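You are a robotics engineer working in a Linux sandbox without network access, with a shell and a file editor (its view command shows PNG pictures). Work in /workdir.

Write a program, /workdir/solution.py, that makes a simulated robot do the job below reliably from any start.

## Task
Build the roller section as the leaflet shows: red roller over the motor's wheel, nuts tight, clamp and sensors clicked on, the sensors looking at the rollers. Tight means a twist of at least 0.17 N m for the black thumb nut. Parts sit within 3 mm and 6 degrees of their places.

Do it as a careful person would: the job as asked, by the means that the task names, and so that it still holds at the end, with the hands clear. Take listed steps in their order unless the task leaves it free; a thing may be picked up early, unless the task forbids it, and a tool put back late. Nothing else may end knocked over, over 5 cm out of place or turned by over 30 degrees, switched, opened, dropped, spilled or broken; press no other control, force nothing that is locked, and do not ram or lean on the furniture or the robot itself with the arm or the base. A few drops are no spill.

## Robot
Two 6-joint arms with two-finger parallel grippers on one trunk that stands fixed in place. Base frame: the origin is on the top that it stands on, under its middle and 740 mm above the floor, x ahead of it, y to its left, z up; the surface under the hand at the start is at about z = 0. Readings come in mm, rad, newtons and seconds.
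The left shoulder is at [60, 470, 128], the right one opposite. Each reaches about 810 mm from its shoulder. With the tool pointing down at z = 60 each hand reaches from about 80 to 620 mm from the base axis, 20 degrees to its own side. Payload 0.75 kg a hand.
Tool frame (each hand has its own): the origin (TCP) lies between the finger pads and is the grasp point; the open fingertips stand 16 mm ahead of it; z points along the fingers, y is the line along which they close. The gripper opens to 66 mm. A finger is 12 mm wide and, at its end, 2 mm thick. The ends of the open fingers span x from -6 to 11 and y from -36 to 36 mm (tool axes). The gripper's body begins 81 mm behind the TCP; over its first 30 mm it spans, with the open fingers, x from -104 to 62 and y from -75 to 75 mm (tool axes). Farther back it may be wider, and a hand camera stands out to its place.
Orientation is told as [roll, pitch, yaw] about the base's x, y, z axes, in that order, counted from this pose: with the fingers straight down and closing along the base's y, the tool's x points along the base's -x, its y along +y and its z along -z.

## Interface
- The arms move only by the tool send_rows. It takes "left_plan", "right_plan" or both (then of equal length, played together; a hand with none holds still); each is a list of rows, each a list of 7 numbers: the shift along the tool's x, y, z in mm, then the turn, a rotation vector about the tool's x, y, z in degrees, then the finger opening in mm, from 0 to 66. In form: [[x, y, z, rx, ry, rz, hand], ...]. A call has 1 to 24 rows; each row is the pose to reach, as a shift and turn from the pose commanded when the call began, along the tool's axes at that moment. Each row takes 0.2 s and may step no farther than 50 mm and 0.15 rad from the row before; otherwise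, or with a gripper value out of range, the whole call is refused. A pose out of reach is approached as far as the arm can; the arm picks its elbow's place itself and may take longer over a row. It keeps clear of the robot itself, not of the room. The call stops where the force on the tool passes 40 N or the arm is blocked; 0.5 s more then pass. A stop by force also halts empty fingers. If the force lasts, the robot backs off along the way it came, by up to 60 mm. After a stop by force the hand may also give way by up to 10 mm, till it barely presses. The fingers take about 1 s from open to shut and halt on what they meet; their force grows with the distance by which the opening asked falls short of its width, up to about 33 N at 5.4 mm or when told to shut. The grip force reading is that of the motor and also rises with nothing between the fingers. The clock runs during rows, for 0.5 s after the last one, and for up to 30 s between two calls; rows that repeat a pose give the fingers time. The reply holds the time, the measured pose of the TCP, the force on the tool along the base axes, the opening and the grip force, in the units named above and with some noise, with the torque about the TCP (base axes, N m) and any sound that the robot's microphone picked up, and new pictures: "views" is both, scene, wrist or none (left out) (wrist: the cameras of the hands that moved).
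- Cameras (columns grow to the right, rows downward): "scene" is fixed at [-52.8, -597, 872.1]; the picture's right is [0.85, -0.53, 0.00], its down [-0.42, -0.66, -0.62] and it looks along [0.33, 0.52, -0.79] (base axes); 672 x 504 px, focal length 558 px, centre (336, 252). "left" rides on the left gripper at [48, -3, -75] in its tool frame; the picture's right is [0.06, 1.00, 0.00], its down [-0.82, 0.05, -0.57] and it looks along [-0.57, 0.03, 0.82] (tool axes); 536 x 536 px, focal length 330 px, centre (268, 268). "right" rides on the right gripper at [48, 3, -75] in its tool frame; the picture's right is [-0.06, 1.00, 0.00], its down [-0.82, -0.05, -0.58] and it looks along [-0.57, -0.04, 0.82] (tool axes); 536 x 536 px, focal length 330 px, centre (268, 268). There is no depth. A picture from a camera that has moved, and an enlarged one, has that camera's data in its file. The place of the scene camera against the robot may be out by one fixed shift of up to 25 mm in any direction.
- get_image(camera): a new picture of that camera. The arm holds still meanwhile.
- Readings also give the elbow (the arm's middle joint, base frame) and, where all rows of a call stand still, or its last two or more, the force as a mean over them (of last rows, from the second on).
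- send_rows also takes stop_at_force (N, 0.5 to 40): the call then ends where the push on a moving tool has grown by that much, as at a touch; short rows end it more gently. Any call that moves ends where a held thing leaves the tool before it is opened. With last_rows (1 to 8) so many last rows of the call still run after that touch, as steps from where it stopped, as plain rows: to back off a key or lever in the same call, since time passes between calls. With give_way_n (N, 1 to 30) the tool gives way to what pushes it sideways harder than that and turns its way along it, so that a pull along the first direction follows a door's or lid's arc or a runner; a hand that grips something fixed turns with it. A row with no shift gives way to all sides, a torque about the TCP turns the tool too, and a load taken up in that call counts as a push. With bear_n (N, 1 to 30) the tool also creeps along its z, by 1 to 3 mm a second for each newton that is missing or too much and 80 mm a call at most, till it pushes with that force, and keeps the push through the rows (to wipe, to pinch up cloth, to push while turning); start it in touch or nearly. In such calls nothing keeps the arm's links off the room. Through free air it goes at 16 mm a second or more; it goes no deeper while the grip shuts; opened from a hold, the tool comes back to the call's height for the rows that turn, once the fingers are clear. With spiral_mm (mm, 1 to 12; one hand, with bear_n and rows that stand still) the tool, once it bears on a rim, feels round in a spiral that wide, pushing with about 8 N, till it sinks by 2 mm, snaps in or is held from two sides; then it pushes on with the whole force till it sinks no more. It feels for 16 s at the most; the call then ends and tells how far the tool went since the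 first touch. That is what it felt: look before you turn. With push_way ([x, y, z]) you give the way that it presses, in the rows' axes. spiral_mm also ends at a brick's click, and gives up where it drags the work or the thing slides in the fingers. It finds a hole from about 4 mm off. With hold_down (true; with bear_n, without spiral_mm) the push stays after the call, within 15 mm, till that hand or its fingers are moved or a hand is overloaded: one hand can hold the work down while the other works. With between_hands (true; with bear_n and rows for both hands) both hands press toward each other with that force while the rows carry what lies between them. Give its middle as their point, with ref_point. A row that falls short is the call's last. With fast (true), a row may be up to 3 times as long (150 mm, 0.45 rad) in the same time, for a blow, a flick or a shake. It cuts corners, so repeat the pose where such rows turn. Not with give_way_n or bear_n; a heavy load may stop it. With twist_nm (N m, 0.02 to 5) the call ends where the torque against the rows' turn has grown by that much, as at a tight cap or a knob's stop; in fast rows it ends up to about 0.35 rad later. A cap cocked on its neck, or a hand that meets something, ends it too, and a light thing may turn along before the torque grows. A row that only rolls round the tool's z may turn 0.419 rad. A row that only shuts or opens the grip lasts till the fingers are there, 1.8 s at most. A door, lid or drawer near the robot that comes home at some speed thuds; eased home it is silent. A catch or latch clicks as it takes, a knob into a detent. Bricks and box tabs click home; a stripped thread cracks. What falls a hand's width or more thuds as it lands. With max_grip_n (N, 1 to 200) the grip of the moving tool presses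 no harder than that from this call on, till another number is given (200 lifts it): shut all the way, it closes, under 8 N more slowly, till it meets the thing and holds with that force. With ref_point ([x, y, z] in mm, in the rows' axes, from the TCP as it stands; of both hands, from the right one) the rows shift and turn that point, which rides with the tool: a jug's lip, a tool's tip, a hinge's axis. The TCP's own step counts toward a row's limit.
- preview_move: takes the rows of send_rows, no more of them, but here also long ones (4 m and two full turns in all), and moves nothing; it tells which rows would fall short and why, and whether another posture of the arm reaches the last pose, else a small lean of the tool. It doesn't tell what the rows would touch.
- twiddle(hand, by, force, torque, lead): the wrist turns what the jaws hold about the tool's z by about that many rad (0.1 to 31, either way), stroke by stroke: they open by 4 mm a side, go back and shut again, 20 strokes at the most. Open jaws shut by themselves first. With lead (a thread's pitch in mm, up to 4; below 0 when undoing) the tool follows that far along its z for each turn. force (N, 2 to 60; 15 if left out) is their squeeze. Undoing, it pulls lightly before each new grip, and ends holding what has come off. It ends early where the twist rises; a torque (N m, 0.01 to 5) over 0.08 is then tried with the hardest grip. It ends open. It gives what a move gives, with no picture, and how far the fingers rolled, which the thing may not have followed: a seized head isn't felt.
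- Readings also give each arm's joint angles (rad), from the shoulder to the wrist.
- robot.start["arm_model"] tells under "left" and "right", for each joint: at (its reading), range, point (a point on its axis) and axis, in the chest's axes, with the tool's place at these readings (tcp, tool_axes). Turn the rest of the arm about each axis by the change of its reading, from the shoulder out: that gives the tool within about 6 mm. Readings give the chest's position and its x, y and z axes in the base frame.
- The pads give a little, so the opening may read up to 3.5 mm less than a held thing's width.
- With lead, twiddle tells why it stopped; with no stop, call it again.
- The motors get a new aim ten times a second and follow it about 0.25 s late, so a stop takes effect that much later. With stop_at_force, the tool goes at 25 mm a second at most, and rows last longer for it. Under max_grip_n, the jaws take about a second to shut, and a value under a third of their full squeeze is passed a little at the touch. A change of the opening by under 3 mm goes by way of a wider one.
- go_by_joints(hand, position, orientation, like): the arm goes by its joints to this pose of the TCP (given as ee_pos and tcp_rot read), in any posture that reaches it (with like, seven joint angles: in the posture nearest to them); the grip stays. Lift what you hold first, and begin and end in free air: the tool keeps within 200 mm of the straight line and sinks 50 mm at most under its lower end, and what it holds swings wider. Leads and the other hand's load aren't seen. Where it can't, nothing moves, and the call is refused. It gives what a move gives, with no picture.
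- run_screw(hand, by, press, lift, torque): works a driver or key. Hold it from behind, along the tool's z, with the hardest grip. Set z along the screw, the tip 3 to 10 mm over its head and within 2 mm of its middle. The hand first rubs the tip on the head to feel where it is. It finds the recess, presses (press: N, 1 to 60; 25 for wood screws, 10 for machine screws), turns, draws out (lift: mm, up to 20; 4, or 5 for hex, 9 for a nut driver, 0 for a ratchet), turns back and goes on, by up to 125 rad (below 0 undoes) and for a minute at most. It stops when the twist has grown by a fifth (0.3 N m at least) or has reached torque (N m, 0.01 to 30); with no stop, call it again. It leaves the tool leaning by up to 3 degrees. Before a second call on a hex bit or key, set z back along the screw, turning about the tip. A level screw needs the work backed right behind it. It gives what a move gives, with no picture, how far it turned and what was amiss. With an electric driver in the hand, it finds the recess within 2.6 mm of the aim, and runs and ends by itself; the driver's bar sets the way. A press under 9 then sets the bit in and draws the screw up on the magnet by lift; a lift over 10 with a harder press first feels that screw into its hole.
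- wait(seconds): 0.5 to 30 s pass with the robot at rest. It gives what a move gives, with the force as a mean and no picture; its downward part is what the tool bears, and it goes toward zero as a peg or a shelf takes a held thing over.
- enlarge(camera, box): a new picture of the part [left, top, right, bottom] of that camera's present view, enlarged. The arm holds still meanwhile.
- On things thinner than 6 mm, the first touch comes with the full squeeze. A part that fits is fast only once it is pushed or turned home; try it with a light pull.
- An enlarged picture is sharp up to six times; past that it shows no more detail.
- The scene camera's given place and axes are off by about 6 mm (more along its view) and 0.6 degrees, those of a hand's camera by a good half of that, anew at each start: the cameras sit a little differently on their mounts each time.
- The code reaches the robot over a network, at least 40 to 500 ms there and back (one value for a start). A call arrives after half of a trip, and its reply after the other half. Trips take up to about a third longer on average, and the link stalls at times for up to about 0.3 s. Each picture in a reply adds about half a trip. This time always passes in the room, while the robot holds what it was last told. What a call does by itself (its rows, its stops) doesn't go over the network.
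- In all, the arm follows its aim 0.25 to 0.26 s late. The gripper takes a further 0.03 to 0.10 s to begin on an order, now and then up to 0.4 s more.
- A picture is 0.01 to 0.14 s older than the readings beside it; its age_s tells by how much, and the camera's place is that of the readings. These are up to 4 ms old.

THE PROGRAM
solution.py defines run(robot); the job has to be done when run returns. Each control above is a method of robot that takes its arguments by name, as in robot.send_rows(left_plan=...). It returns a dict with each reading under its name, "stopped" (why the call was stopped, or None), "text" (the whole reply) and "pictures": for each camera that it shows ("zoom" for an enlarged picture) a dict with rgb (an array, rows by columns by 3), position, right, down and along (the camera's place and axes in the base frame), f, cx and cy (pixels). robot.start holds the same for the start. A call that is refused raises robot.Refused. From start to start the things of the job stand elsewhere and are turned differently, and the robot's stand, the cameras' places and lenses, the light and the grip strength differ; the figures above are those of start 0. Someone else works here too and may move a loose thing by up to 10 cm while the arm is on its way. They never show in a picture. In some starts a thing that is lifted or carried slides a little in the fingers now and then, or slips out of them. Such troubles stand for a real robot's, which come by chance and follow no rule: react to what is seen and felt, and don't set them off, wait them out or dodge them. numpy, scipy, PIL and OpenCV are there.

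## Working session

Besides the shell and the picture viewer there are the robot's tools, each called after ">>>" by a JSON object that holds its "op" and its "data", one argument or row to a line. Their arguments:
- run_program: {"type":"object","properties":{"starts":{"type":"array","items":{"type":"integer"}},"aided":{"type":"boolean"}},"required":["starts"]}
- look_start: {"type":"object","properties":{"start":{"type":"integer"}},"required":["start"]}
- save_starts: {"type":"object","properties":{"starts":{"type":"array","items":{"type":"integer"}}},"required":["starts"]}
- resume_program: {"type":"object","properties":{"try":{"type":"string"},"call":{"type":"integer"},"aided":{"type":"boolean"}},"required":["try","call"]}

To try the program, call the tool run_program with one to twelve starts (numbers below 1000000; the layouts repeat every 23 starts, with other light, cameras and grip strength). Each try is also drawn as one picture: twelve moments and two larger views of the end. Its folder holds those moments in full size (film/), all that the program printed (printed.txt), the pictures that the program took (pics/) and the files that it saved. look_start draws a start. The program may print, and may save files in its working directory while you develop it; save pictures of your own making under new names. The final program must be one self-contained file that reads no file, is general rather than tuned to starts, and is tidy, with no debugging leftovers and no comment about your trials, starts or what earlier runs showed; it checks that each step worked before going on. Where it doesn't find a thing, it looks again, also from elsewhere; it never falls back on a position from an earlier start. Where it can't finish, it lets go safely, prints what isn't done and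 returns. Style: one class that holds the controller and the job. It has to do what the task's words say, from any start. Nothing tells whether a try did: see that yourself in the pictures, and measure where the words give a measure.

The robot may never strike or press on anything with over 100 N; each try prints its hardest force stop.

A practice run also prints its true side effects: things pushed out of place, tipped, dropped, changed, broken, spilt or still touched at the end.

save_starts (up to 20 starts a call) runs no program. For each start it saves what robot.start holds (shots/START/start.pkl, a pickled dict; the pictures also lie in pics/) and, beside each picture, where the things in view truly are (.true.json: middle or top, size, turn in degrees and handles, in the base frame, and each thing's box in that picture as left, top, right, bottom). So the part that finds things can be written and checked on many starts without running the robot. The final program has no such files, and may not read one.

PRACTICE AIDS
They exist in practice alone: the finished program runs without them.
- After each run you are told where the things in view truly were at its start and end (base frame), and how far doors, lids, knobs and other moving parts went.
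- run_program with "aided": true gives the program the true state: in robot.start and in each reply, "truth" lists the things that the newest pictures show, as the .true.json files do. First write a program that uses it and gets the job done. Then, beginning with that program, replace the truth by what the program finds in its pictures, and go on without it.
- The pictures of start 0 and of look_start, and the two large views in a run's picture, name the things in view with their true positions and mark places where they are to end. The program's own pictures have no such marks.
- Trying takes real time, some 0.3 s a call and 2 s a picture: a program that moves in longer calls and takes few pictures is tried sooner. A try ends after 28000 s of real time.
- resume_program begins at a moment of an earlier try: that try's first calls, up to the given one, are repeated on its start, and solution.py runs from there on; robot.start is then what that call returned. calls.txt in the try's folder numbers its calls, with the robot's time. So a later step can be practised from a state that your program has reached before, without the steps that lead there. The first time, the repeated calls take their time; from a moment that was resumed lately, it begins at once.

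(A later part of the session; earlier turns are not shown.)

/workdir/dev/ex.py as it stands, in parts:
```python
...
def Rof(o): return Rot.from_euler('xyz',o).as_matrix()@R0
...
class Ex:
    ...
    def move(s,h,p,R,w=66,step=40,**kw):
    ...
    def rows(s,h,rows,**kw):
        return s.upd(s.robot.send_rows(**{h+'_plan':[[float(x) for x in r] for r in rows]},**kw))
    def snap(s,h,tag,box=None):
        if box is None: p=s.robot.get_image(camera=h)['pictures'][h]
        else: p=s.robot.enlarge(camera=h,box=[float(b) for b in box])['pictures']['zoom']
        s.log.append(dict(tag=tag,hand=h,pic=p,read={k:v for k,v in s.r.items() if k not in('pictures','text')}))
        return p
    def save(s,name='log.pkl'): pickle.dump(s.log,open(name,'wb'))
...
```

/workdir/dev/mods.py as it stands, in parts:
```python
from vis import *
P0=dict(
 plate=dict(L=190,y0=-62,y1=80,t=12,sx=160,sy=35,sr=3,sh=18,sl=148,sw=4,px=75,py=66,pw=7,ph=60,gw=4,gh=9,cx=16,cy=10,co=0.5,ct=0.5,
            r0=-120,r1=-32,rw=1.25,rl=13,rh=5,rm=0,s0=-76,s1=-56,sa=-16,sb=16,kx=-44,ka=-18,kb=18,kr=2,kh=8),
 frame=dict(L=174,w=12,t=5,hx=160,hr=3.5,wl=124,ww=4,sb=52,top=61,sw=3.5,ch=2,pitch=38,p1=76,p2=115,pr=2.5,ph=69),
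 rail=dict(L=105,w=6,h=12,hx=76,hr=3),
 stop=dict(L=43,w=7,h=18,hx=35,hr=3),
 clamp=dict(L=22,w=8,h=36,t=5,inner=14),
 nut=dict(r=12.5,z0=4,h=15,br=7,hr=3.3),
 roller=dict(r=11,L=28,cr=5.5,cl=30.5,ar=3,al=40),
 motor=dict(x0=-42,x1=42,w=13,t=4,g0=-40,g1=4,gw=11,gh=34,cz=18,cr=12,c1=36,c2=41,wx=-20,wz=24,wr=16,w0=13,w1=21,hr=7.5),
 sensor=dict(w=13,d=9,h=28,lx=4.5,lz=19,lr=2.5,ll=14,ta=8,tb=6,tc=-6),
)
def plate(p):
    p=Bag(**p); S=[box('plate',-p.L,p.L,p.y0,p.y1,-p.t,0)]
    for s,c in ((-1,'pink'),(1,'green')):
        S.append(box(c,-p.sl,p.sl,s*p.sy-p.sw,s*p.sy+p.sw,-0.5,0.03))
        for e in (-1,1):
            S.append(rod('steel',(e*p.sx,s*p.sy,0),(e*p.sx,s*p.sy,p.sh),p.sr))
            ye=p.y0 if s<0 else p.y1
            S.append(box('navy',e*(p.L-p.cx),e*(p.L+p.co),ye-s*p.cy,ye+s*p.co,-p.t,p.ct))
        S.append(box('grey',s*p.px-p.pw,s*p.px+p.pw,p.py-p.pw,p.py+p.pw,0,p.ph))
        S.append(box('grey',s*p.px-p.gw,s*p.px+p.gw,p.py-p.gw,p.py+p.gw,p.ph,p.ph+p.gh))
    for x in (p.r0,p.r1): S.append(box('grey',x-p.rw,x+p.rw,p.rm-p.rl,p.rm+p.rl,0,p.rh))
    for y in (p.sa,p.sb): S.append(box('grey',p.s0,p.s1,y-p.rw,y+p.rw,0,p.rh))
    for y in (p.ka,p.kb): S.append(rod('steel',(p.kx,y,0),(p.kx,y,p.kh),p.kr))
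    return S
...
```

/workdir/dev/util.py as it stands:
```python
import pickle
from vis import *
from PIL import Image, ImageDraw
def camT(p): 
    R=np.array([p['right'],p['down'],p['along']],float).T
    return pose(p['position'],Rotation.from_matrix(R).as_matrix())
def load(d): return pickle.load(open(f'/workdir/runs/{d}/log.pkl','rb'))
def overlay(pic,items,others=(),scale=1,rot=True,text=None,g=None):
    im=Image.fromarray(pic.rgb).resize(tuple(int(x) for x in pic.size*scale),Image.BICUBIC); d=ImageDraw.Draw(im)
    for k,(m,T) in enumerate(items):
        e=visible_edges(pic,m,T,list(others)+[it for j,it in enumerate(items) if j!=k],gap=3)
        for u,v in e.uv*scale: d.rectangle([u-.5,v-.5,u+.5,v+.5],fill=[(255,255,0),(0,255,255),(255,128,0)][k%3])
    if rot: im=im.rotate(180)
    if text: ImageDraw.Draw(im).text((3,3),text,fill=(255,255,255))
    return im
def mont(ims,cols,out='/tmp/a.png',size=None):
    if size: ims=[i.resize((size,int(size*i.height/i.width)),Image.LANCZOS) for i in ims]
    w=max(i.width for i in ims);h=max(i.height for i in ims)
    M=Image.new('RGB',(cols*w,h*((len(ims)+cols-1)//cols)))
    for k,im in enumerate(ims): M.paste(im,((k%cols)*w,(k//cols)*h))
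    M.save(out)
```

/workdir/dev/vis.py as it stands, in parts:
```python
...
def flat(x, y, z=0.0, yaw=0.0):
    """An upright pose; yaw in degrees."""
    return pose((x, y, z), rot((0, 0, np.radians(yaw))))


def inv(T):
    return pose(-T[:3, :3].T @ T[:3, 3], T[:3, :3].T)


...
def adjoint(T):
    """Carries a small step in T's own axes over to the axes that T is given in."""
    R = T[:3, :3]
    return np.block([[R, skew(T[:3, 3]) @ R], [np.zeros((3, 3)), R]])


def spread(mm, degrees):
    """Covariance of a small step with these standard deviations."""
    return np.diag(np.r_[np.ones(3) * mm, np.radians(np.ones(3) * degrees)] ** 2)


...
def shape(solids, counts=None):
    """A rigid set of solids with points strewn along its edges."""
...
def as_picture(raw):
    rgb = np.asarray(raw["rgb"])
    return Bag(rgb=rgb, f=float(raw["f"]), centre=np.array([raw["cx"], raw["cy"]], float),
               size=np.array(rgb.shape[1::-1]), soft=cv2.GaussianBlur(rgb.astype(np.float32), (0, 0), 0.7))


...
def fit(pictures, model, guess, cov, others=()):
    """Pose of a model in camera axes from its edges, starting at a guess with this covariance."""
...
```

View /tmp/a.png

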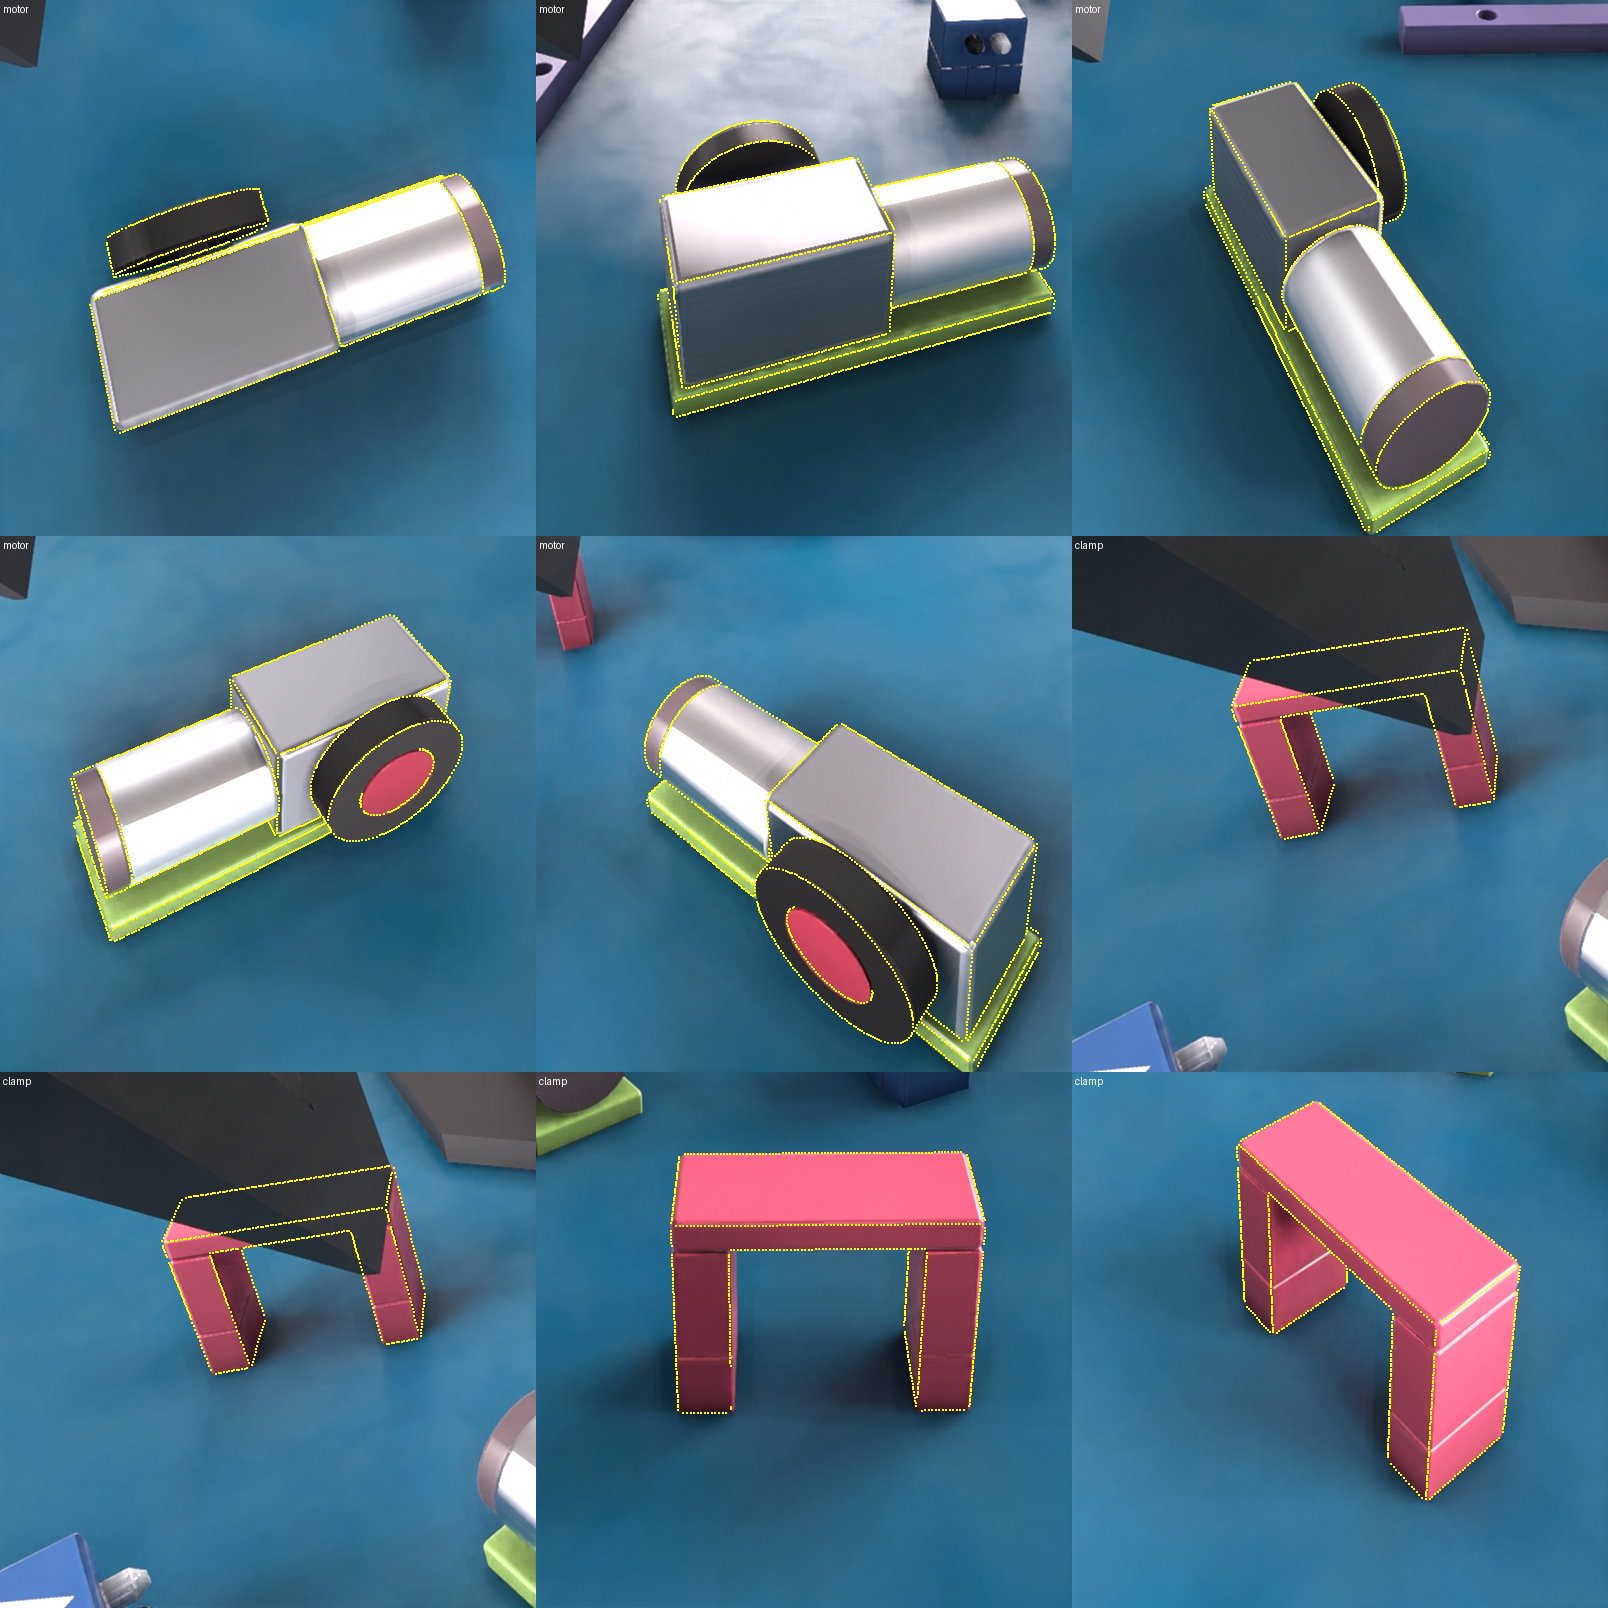

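View /tmp/b.png

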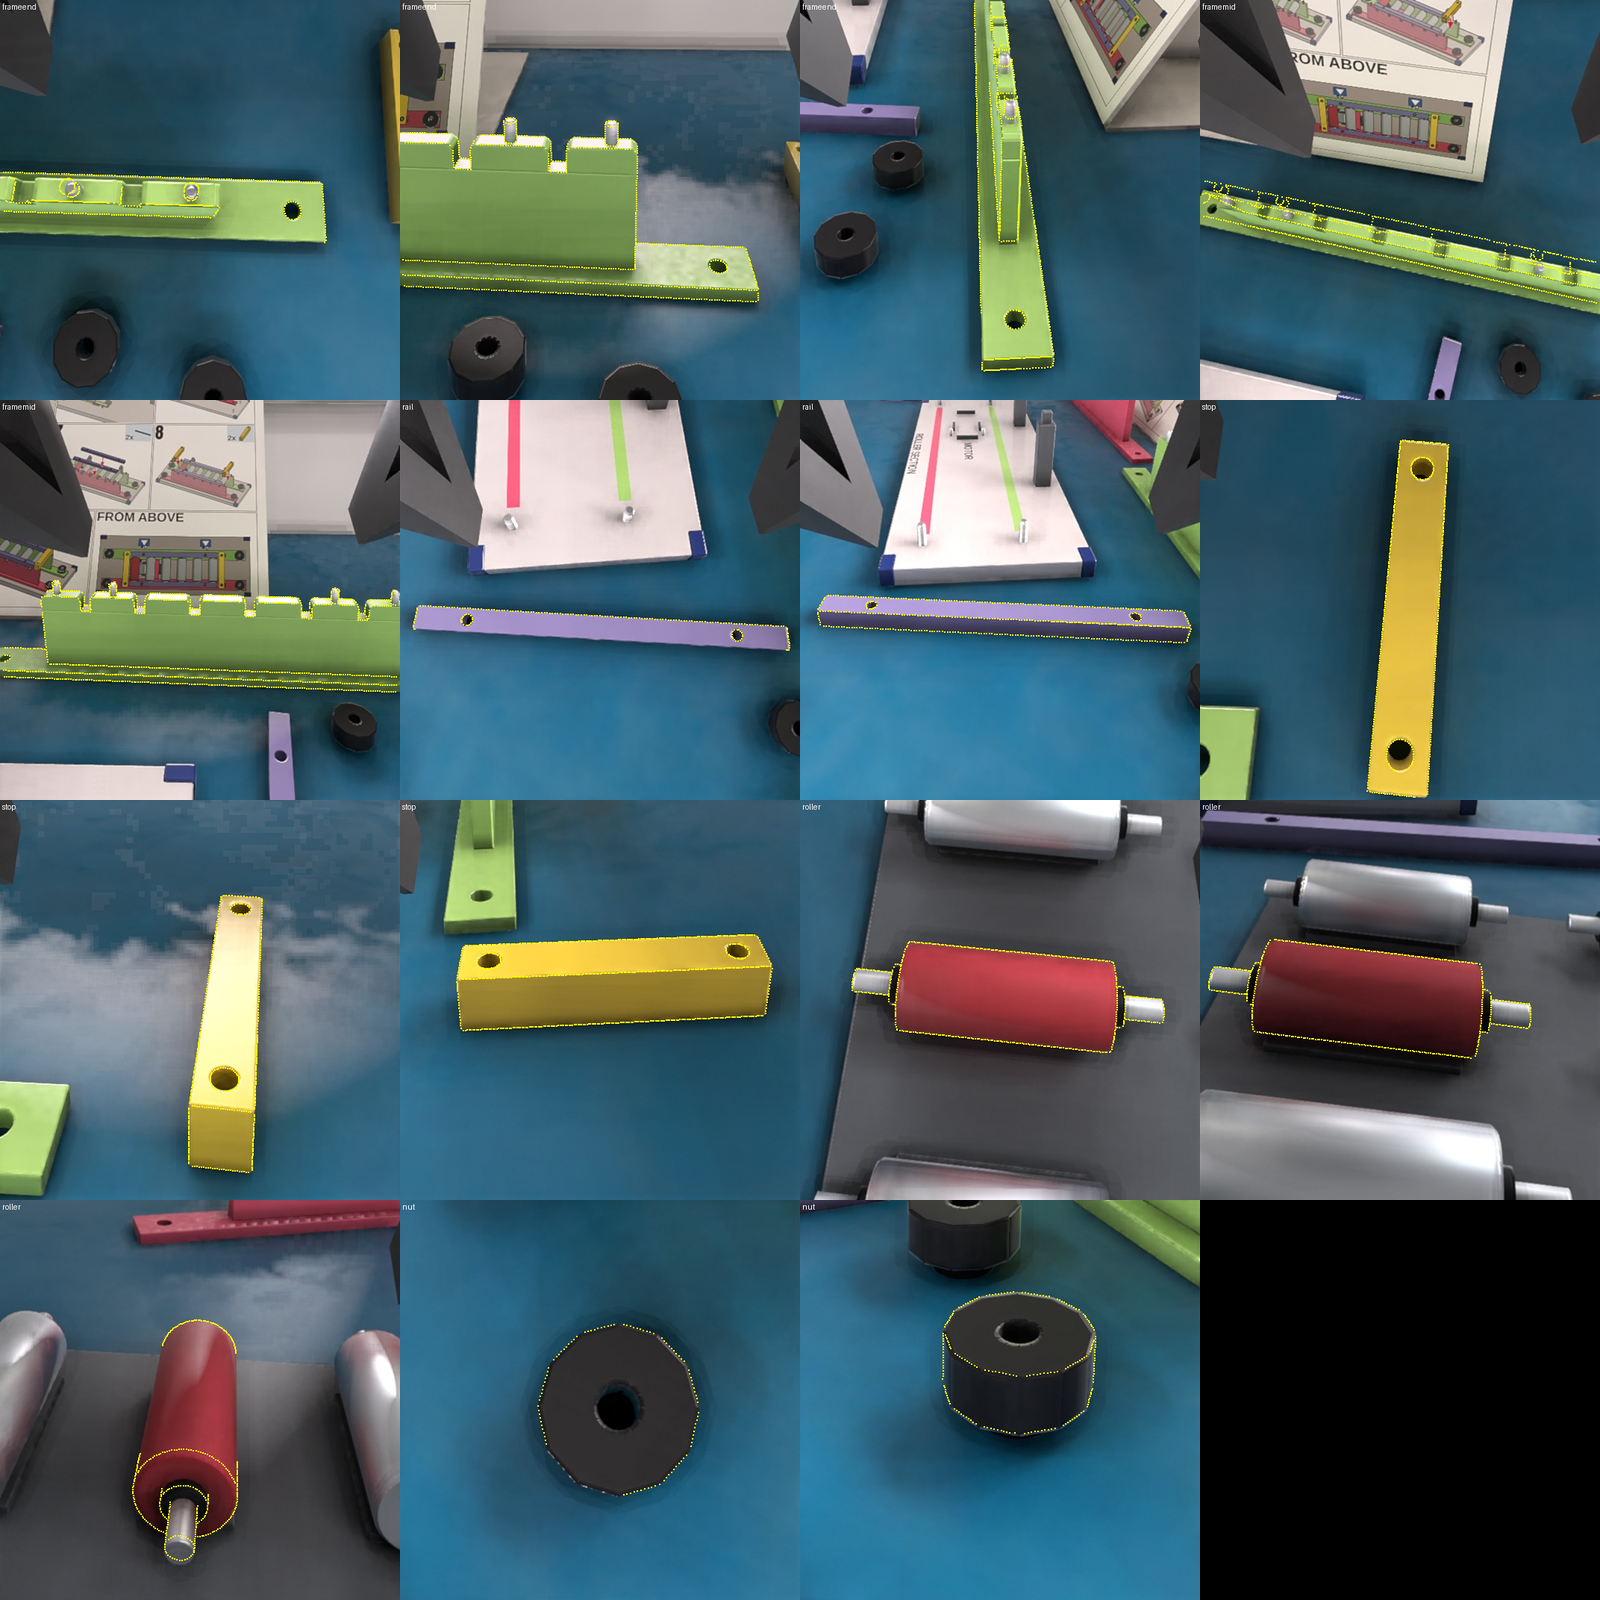

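```bash
cd /workdir; cat > solution.py <<'EOF'
import sys; sys.path.insert(0,'/workdir/dev')
from ex import *
def run(robot):
    E=Ex(robot); t0=time.time(); print('wall',time.strftime('%X'))
    rng=np.random.default_rng(1)
    pickle.dump(robot.start['arm_model'],open('arm.pkl','wb'))
    for h,o,s in (('left','right',1),('right','left',-1)):
        E.move(o,[280,-s*420,200],Rof([0,0,0]))
        E.move(h,[300,s*100,180],Rof([0,0,0]))
        for k in range(22):
            yaw=[0,-s*90,s*90,-s*90,0,-s*45][k%6] if k<18 else 0
            if k%6==2 and k<18: yaw=s*60
            y=40+s*rng.uniform(-60 if s>0 else 20,170)
            E.move(h,[rng.uniform(250,350),y,rng.uniform(115,190)],Rof([rng.normal()*.08,rng.normal()*.12,np.radians(yaw+rng.normal()*8)]))
            E.snap(h,'rand')
        E.move(h,[300,40+s*90,120],Rof([0,0,-s*1.57])); E.snap(h,'step'); E.log[-1]['cmd']=[0]*6
        seq=[]
        for ax,a in ((0,.7),(1,.7),(2,.7),(5,.2)):
            for sg in (1,1,1,1,-1,-1,-1,-1,-1,-1,1,1):
                d=[0]*6; d[ax]=sg*a; seq.append(d)
        for d in seq:
            E.rows(h,[d+[66]]); E.snap(h,'step'); E.log[-1]['cmd']=d
        print(h,time.time()-t0)
    E.save(); print('wall',time.strftime('%X'))
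EOF
```

```text
(no output)
```

>>> {"op": "run_program", "data": {
  "starts": [0,3,8]
}}

```text
start 0: the program ran to its end; ended at 263 s after 288 calls; force stops 0; side effects: none; picture: runs/007_start0/film.png
truly, at the start (base frame, mm): gear motor middle [176.0, -264.0, 20.0], turned -73.0 degrees; pink side frame middle [488.0, 209.0, 35.0], turned -88.0 degrees; green side frame middle [471.0, -161.0, 35.0], turned -92.0 degrees; red drive roller middle [329.0, 386.0, 15.0], turned -105.0 degrees; steel roller middle [246.0, 461.0, 15.0], turned -105.0 degrees; steel roller middle [233.0, 413.0, 15.0], turned -105.0 degrees; steel roller middle [219.0, 365.0, 15.0], turned -105.0 degrees; steel roller middle [342.0, 434.0, 15.0], turned -105.0 degrees; steel roller middle [316.0, 338.0, 15.0], turned -105.0 degrees; guide rail middle [276.0, 269.0, 6.0], turned -8.0 degrees; end stop middle [497.0, 509.0, 9.0], turned -93.0 degrees; guide rail middle [320.0, -181.0, 6.0], turned -7.0 degrees; end stop middle [503.0, -376.0, 9.0], turned -95.0 degrees; motor clamp middle [208.0, -378.0, 18.0], turned -110.0 degrees; black thumb nut middle [417.0, -237.0, 8.0], turned 81.0 degrees; black thumb nut middle [401.0, -285.0, 8.0], turned 60.0 degrees
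truly, at the end (base frame, mm): gear motor middle [176.0, -264.0, 20.0], turned -73.0 degrees; pink side frame middle [488.0, 209.0, 35.0], turned -88.0 degrees; green side frame middle [471.0, -161.0, 35.0], turned -92.0 degrees; red drive roller middle [329.0, 386.0, 15.0], turned -105.0 degrees; steel roller middle [246.0, 461.0, 15.0], turned -105.0 degrees; steel roller middle [233.0, 413.0, 15.0], turned -105.0 degrees; steel roller middle [219.0, 365.0, 15.0], turned -105.0 degrees; steel roller middle [342.0, 434.0, 15.0], turned -105.0 degrees; steel roller middle [316.0, 338.0, 15.0], turned -105.0 degrees; guide rail middle [276.0, 269.0, 6.0], turned -8.0 degrees; end stop middle [497.0, 509.0, 9.0], turned -93.0 degrees; guide rail middle [320.0, -181.0, 6.0], turned -7.0 degrees; end stop middle [503.0, -376.0, 9.0], turned -95.0 degrees; motor clamp middle [208.0, -378.0, 18.0], turned -110.0 degrees; black thumb nut middle [417.0, -237.0, 8.0], turned 81.0 degrees; black thumb nut middle [401.0, -285.0, 8.0], turned 60.0 degrees
wall 19:45:09
left 105.91543316841125
right 242.65298104286194
wall 19:49:12

start 3: the program ran to its end; ended at 260 s after 288 calls; force stops 0; side effects: none; picture: runs/007_start3/film.png
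truly, at the start (base frame, mm): gear motor middle [153.0, -186.0, 20.0], turned -72.0 degrees; pink side frame middle [472.0, 263.0, 35.0], turned -92.0 degrees; green side frame middle [474.0, -126.0, 35.0], turned -93.0 degrees; red drive roller middle [355.0, 437.0, 15.0], turned -62.0 degrees; steel roller middle [243.0, 435.0, 15.0], turned -62.0 degrees; steel roller middle [266.0, 391.0, 15.0], turned -62.0 degrees; steel roller middle [290.0, 346.0, 15.0], turned -62.0 degrees; steel roller middle [332.0, 481.0, 15.0], turned -62.0 degrees; steel roller middle [378.0, 393.0, 15.0], turned -62.0 degrees; guide rail middle [302.0, 283.0, 6.0], turned -1.0 degrees; end stop middle [589.0, 463.0, 9.0], turned -74.0 degrees; guide rail middle [321.0, -194.0, 6.0], turned -1.0 degrees; end stop middle [521.0, -343.0, 9.0], turned -118.0 degrees; black thumb nut middle [392.0, -243.0, 8.0], turned 106.0 degrees; black thumb nut middle [445.0, -342.0, 8.0], turned 80.0 degrees; black thumb nut middle [423.0, -421.0, 8.0], turned 110.0 degrees
truly, at the end (base frame, mm): gear motor middle [153.0, -186.0, 20.0], turned -72.0 degrees; pink side frame middle [472.0, 263.0, 35.0], turned -92.0 degrees; green side frame middle [474.0, -126.0, 35.0], turned -93.0 degrees; red drive roller middle [355.0, 437.0, 15.0], turned -62.0 degrees; steel roller middle [243.0, 435.0, 15.0], turned -62.0 degrees; steel roller middle [266.0, 391.0, 15.0], turned -62.0 degrees; steel roller middle [290.0, 346.0, 15.0], turned -62.0 degrees; steel roller middle [332.0, 481.0, 15.0], turned -62.0 degrees; steel roller middle [378.0, 393.0, 15.0], turned -62.0 degrees; guide rail middle [302.0, 283.0, 6.0], turned -1.0 degrees; end stop middle [589.0, 463.0, 9.0], turned -74.0 degrees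; guide rail middle [321.0, -194.0, 6.0], turned -1.0 degrees; end stop middle [521.0, -343.0, 9.0], turned -118.0 degrees; motor clamp middle [230.0, -403.0, 18.0], turned -121.0 degrees; black thumb nut middle [392.0, -243.0, 8.0], turned 106.0 degrees; black thumb nut middle [445.0, -342.0, 8.0], turned 80.0 degrees
wall 19:45:09
left 109.01399278640747
right 247.52121114730835
wall 19:49:16

start 8: the program ran to its end; ended at 244 s after 288 calls; force stops 0; side effects: none; picture: runs/007_start8/film.png
truly, at the start (base frame, mm): gear motor middle [136.0, -273.0, 20.0], turned -64.0 degrees; pink side frame middle [469.0, 187.0, 35.0], turned -91.0 degrees; green side frame middle [473.0, -206.0, 35.0], turned -88.0 degrees; red drive roller middle [279.0, 349.0, 15.0], turned -113.0 degrees; steel roller middle [206.0, 434.0, 15.0], turned -113.0 degrees; steel roller middle [187.0, 388.0, 15.0], turned -113.0 degrees; steel roller middle [167.0, 341.0, 15.0], turned -113.0 degrees; steel roller middle [298.0, 395.0, 15.0], turned -113.0 degrees; steel roller middle [260.0, 303.0, 15.0], turned -113.0 degrees; guide rail middle [298.0, 238.0, 6.0], turned 4.0 degrees; end stop middle [536.0, 401.0, 9.0], turned -75.0 degrees; guide rail middle [315.0, -271.0, 6.0], turned -4.0 degrees; end stop middle [625.0, -335.0, 9.0], turned -83.0 degrees; motor clamp middle [197.0, -447.0, 18.0], turned -102.0 degrees; black thumb nut middle [317.0, -227.0, 8.0], turned 85.0 degrees; black thumb nut middle [390.0, -345.0, 8.0], turned 76.0 degrees
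truly, at the end (base frame, mm): gear motor middle [136.0, -273.0, 20.0], turned -64.0 degrees; pink side frame middle [469.0, 187.0, 35.0], turned -91.0 degrees; green side frame middle [473.0, -206.0, 35.0], turned -88.0 degrees; red drive roller middle [279.0, 349.0, 15.0], turned -113.0 degrees; steel roller middle [206.0, 434.0, 15.0], turned -113.0 degrees; steel roller middle [187.0, 388.0, 15.0], turned -113.0 degrees; steel roller middle [167.0, 341.0, 15.0], turned -113.0 degrees; steel roller middle [298.0, 395.0, 15.0], turned -113.0 degrees; steel roller middle [260.0, 303.0, 15.0], turned -113.0 degrees; guide rail middle [298.0, 238.0, 6.0], turned 4.0 degrees; end stop middle [536.0, 401.0, 9.0], turned -75.0 degrees; guide rail middle [315.0, -271.0, 6.0], turned -4.0 degrees; end stop middle [625.0, -335.0, 9.0], turned -83.0 degrees; motor clamp middle [197.0, -447.0, 18.0], turned -102.0 degrees; black thumb nut middle [317.0, -227.0, 8.0], turned 85.0 degrees; black thumb nut middle [390.0, -345.0, 8.0], turned 76.0 degrees
wall 19:45:09
left 104.71226143836975
right 239.02575254440308
wall 19:49:09
```

```bash
cd /workdir; ls runs; cat runs/*/printed.txt | grep -A3 wall
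```

```text
002_start1
004_start0
005_start0
006_start0
007_start0
007_start3
007_start8
wall 19:45:09
left 105.91543316841125
right 242.65298104286194
wall 19:49:12
wall 19:45:09
left 109.01399278640747
right 247.52121114730835
wall 19:49:16
wall 19:45:09
left 104.71226143836975
right 239.02575254440308
wall 19:49:09
```

```bash
cd /workdir/dev; python3 - <<'EOF'
import re
s=open('mods.py').read()
a=s.index("P0=dict("); b=s.index("def plate")
s=s[:a]+'''P0=dict(
 plate=dict(L=185,y0=-60,y1=80,t=13,sx=160,sy=35,sr=2.6,sh=17,sl=148,sw=4,px=76,py=64,pw=6.8,ph=58,gw=3.8,gh=9.9,cx=14.4,cy=8,co=0.9,ct=0.6,
            r0=-120.2,r1=-31.8,rw=1.32,rl=11.8,rh=4.7,rm=0,s0=-77,s1=-57.3,sa=-15.2,sb=15.2,kx=-44.2,ka=-18.1,kb=18.1,kr=1.8,kh=7.2),
 frame=dict(L=174,w=11.9,t=5.4,hx=160,hr=3.6,wl=125.9,ww=3.8,sb=49.3,top=60.2,sw=3.5,ch=2,pitch=38,p1=76,p2=116,pr=2.4,ph=69.5),
 rail=dict(L=105,w=6,h=12,hx=76,hr=3),
 stop=dict(L=43,w=7,h=17.7,hx=35,hr=3.2),
 clamp=dict(L=22,w=8,h=35.2,t=4.3,inner=14),
 nut=dict(r=12.5,z0=4.5,h=14.8,br=7,hr=3.3),
 roller=dict(r=11,L=26.8,cr=5,cl=30,ar=2.9,al=40),
 motor=dict(x0=-42,x1=42,w=13.1,t=4.5,g0=-39.7,g1=3.5,gw=11.2,gh=32.5,cz=17,cr=12,c1=35.7,c2=40.7,wx=-19,wz=22.5,wr=16.7,w0=14.4,w1=21.5,hr=9),
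 sensor=dict(w=13,d=9,h=28,lx=4.5,lz=19,lr=2.5,ll=14,ta=8,tb=6,tc=-6),
)
'''+s[b:]
open('mods.py','w').write(s)
EOF
cat > t5.py <<'EOF'
import os; os.environ['OMP_NUM_THREADS']='1'; os.environ['OPENBLAS_NUM_THREADS']='1'
from bundle import *
import sys
cv2.setNumThreads(1)
m=shape(plate(P0['plate']))
for d,y in [a.split(':') for a in sys.argv[1:]]:
    L=load(d); out=[]; W0=None
    for h in ('left','right'):
        W=None
        for e in L:
            if e['hand']!=h: continue
            pic=as_picture(e['pic']); C=camT(e['pic'])
            A=None
            if W is None:
                best=None
                for dy in (-20,0,20):
                  for dx in (-15,0,15):
                    Wg=flat(305+dx,float(y)+dy,13,-90)
                    r=fit([pic],m,inv(C)@Wg,spread(10,3))
                    if best is None or r.support>best.support: best=r
                r=best; W=C@r.T
            else:
                A=adjoint(inv(W)@C)
                r=fit([pic],m,inv(C)@W,A@(spread(7,2.5) if e['tag']=='rand' or last=='rand' else spread(1,.3))@A.T)
                if r.support<.6: r=fit([pic],m,r.T,A@spread(7,2.5)@A.T)
            r=fit([pic],m,r.T,r.cov*4+spread(.5,.2))
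            last=e['tag']
            if last=='step': W=C@r.T
            out.append(dict(hand=h,tag=e['tag'],read=e['read'],C=C,T=r.T,cov=r.cov,sup=r.support,cmd=e.get('cmd')))
    print(d,np.round([o['sup'] for o in out if o['tag']=='rand'],2))
    pickle.dump(out,open(f'fit_{d}.pkl','wb'))
EOF
(time python3 t5.py 007_start0:38 007_start8:-5) & python3 t5.py 007_start3:55; wait
```

```text
007_start3 [0.92 0.95 0.88 0.96 0.89 0.94 0.81 0.97 0.97 0.97 0.93 0.79 0.76 0.96
 0.89 0.88 0.94 0.83 0.75 0.81 0.8  0.76 0.99 0.93 0.96 0.98 0.91 0.83
 0.92 0.92 0.96 0.96 0.83 0.81 0.92 0.95 0.95 0.93 0.99 0.57 0.77 0.84
 0.83 0.94]
007_start0 [0.92 0.95 0.89 0.97 0.91 0.9  0.88 0.93 0.96 0.96 0.92 0.76 0.84 0.95
 0.83 0.87 0.96 0.82 0.81 0.9  0.77 0.83 0.96 0.9  0.96 0.96 0.85 0.83
 0.91 0.91 0.95 0.95 0.79 0.79 0.89 0.95 0.95 0.88 0.98 0.58 0.73 0.78
 0.79 0.92]
007_start8 [0.94 0.95 0.94 0.97 0.82 0.89 0.86 0.98 0.95 0.99 0.93 0.73 0.8  0.95
 0.85 0.84 0.94 0.8  0.83 0.88 0.7  0.81 0.98 0.86 0.96 0.95 0.89 0.94
 0.9  0.94 0.95 0.98 0.75 0.91 0.84 0.97 0.9  0.84 0.98 0.69 0.74 0.78
 0.77 0.9 ]
real	2m6.428s
user	2m3.125s
sys	0m1.473s
```

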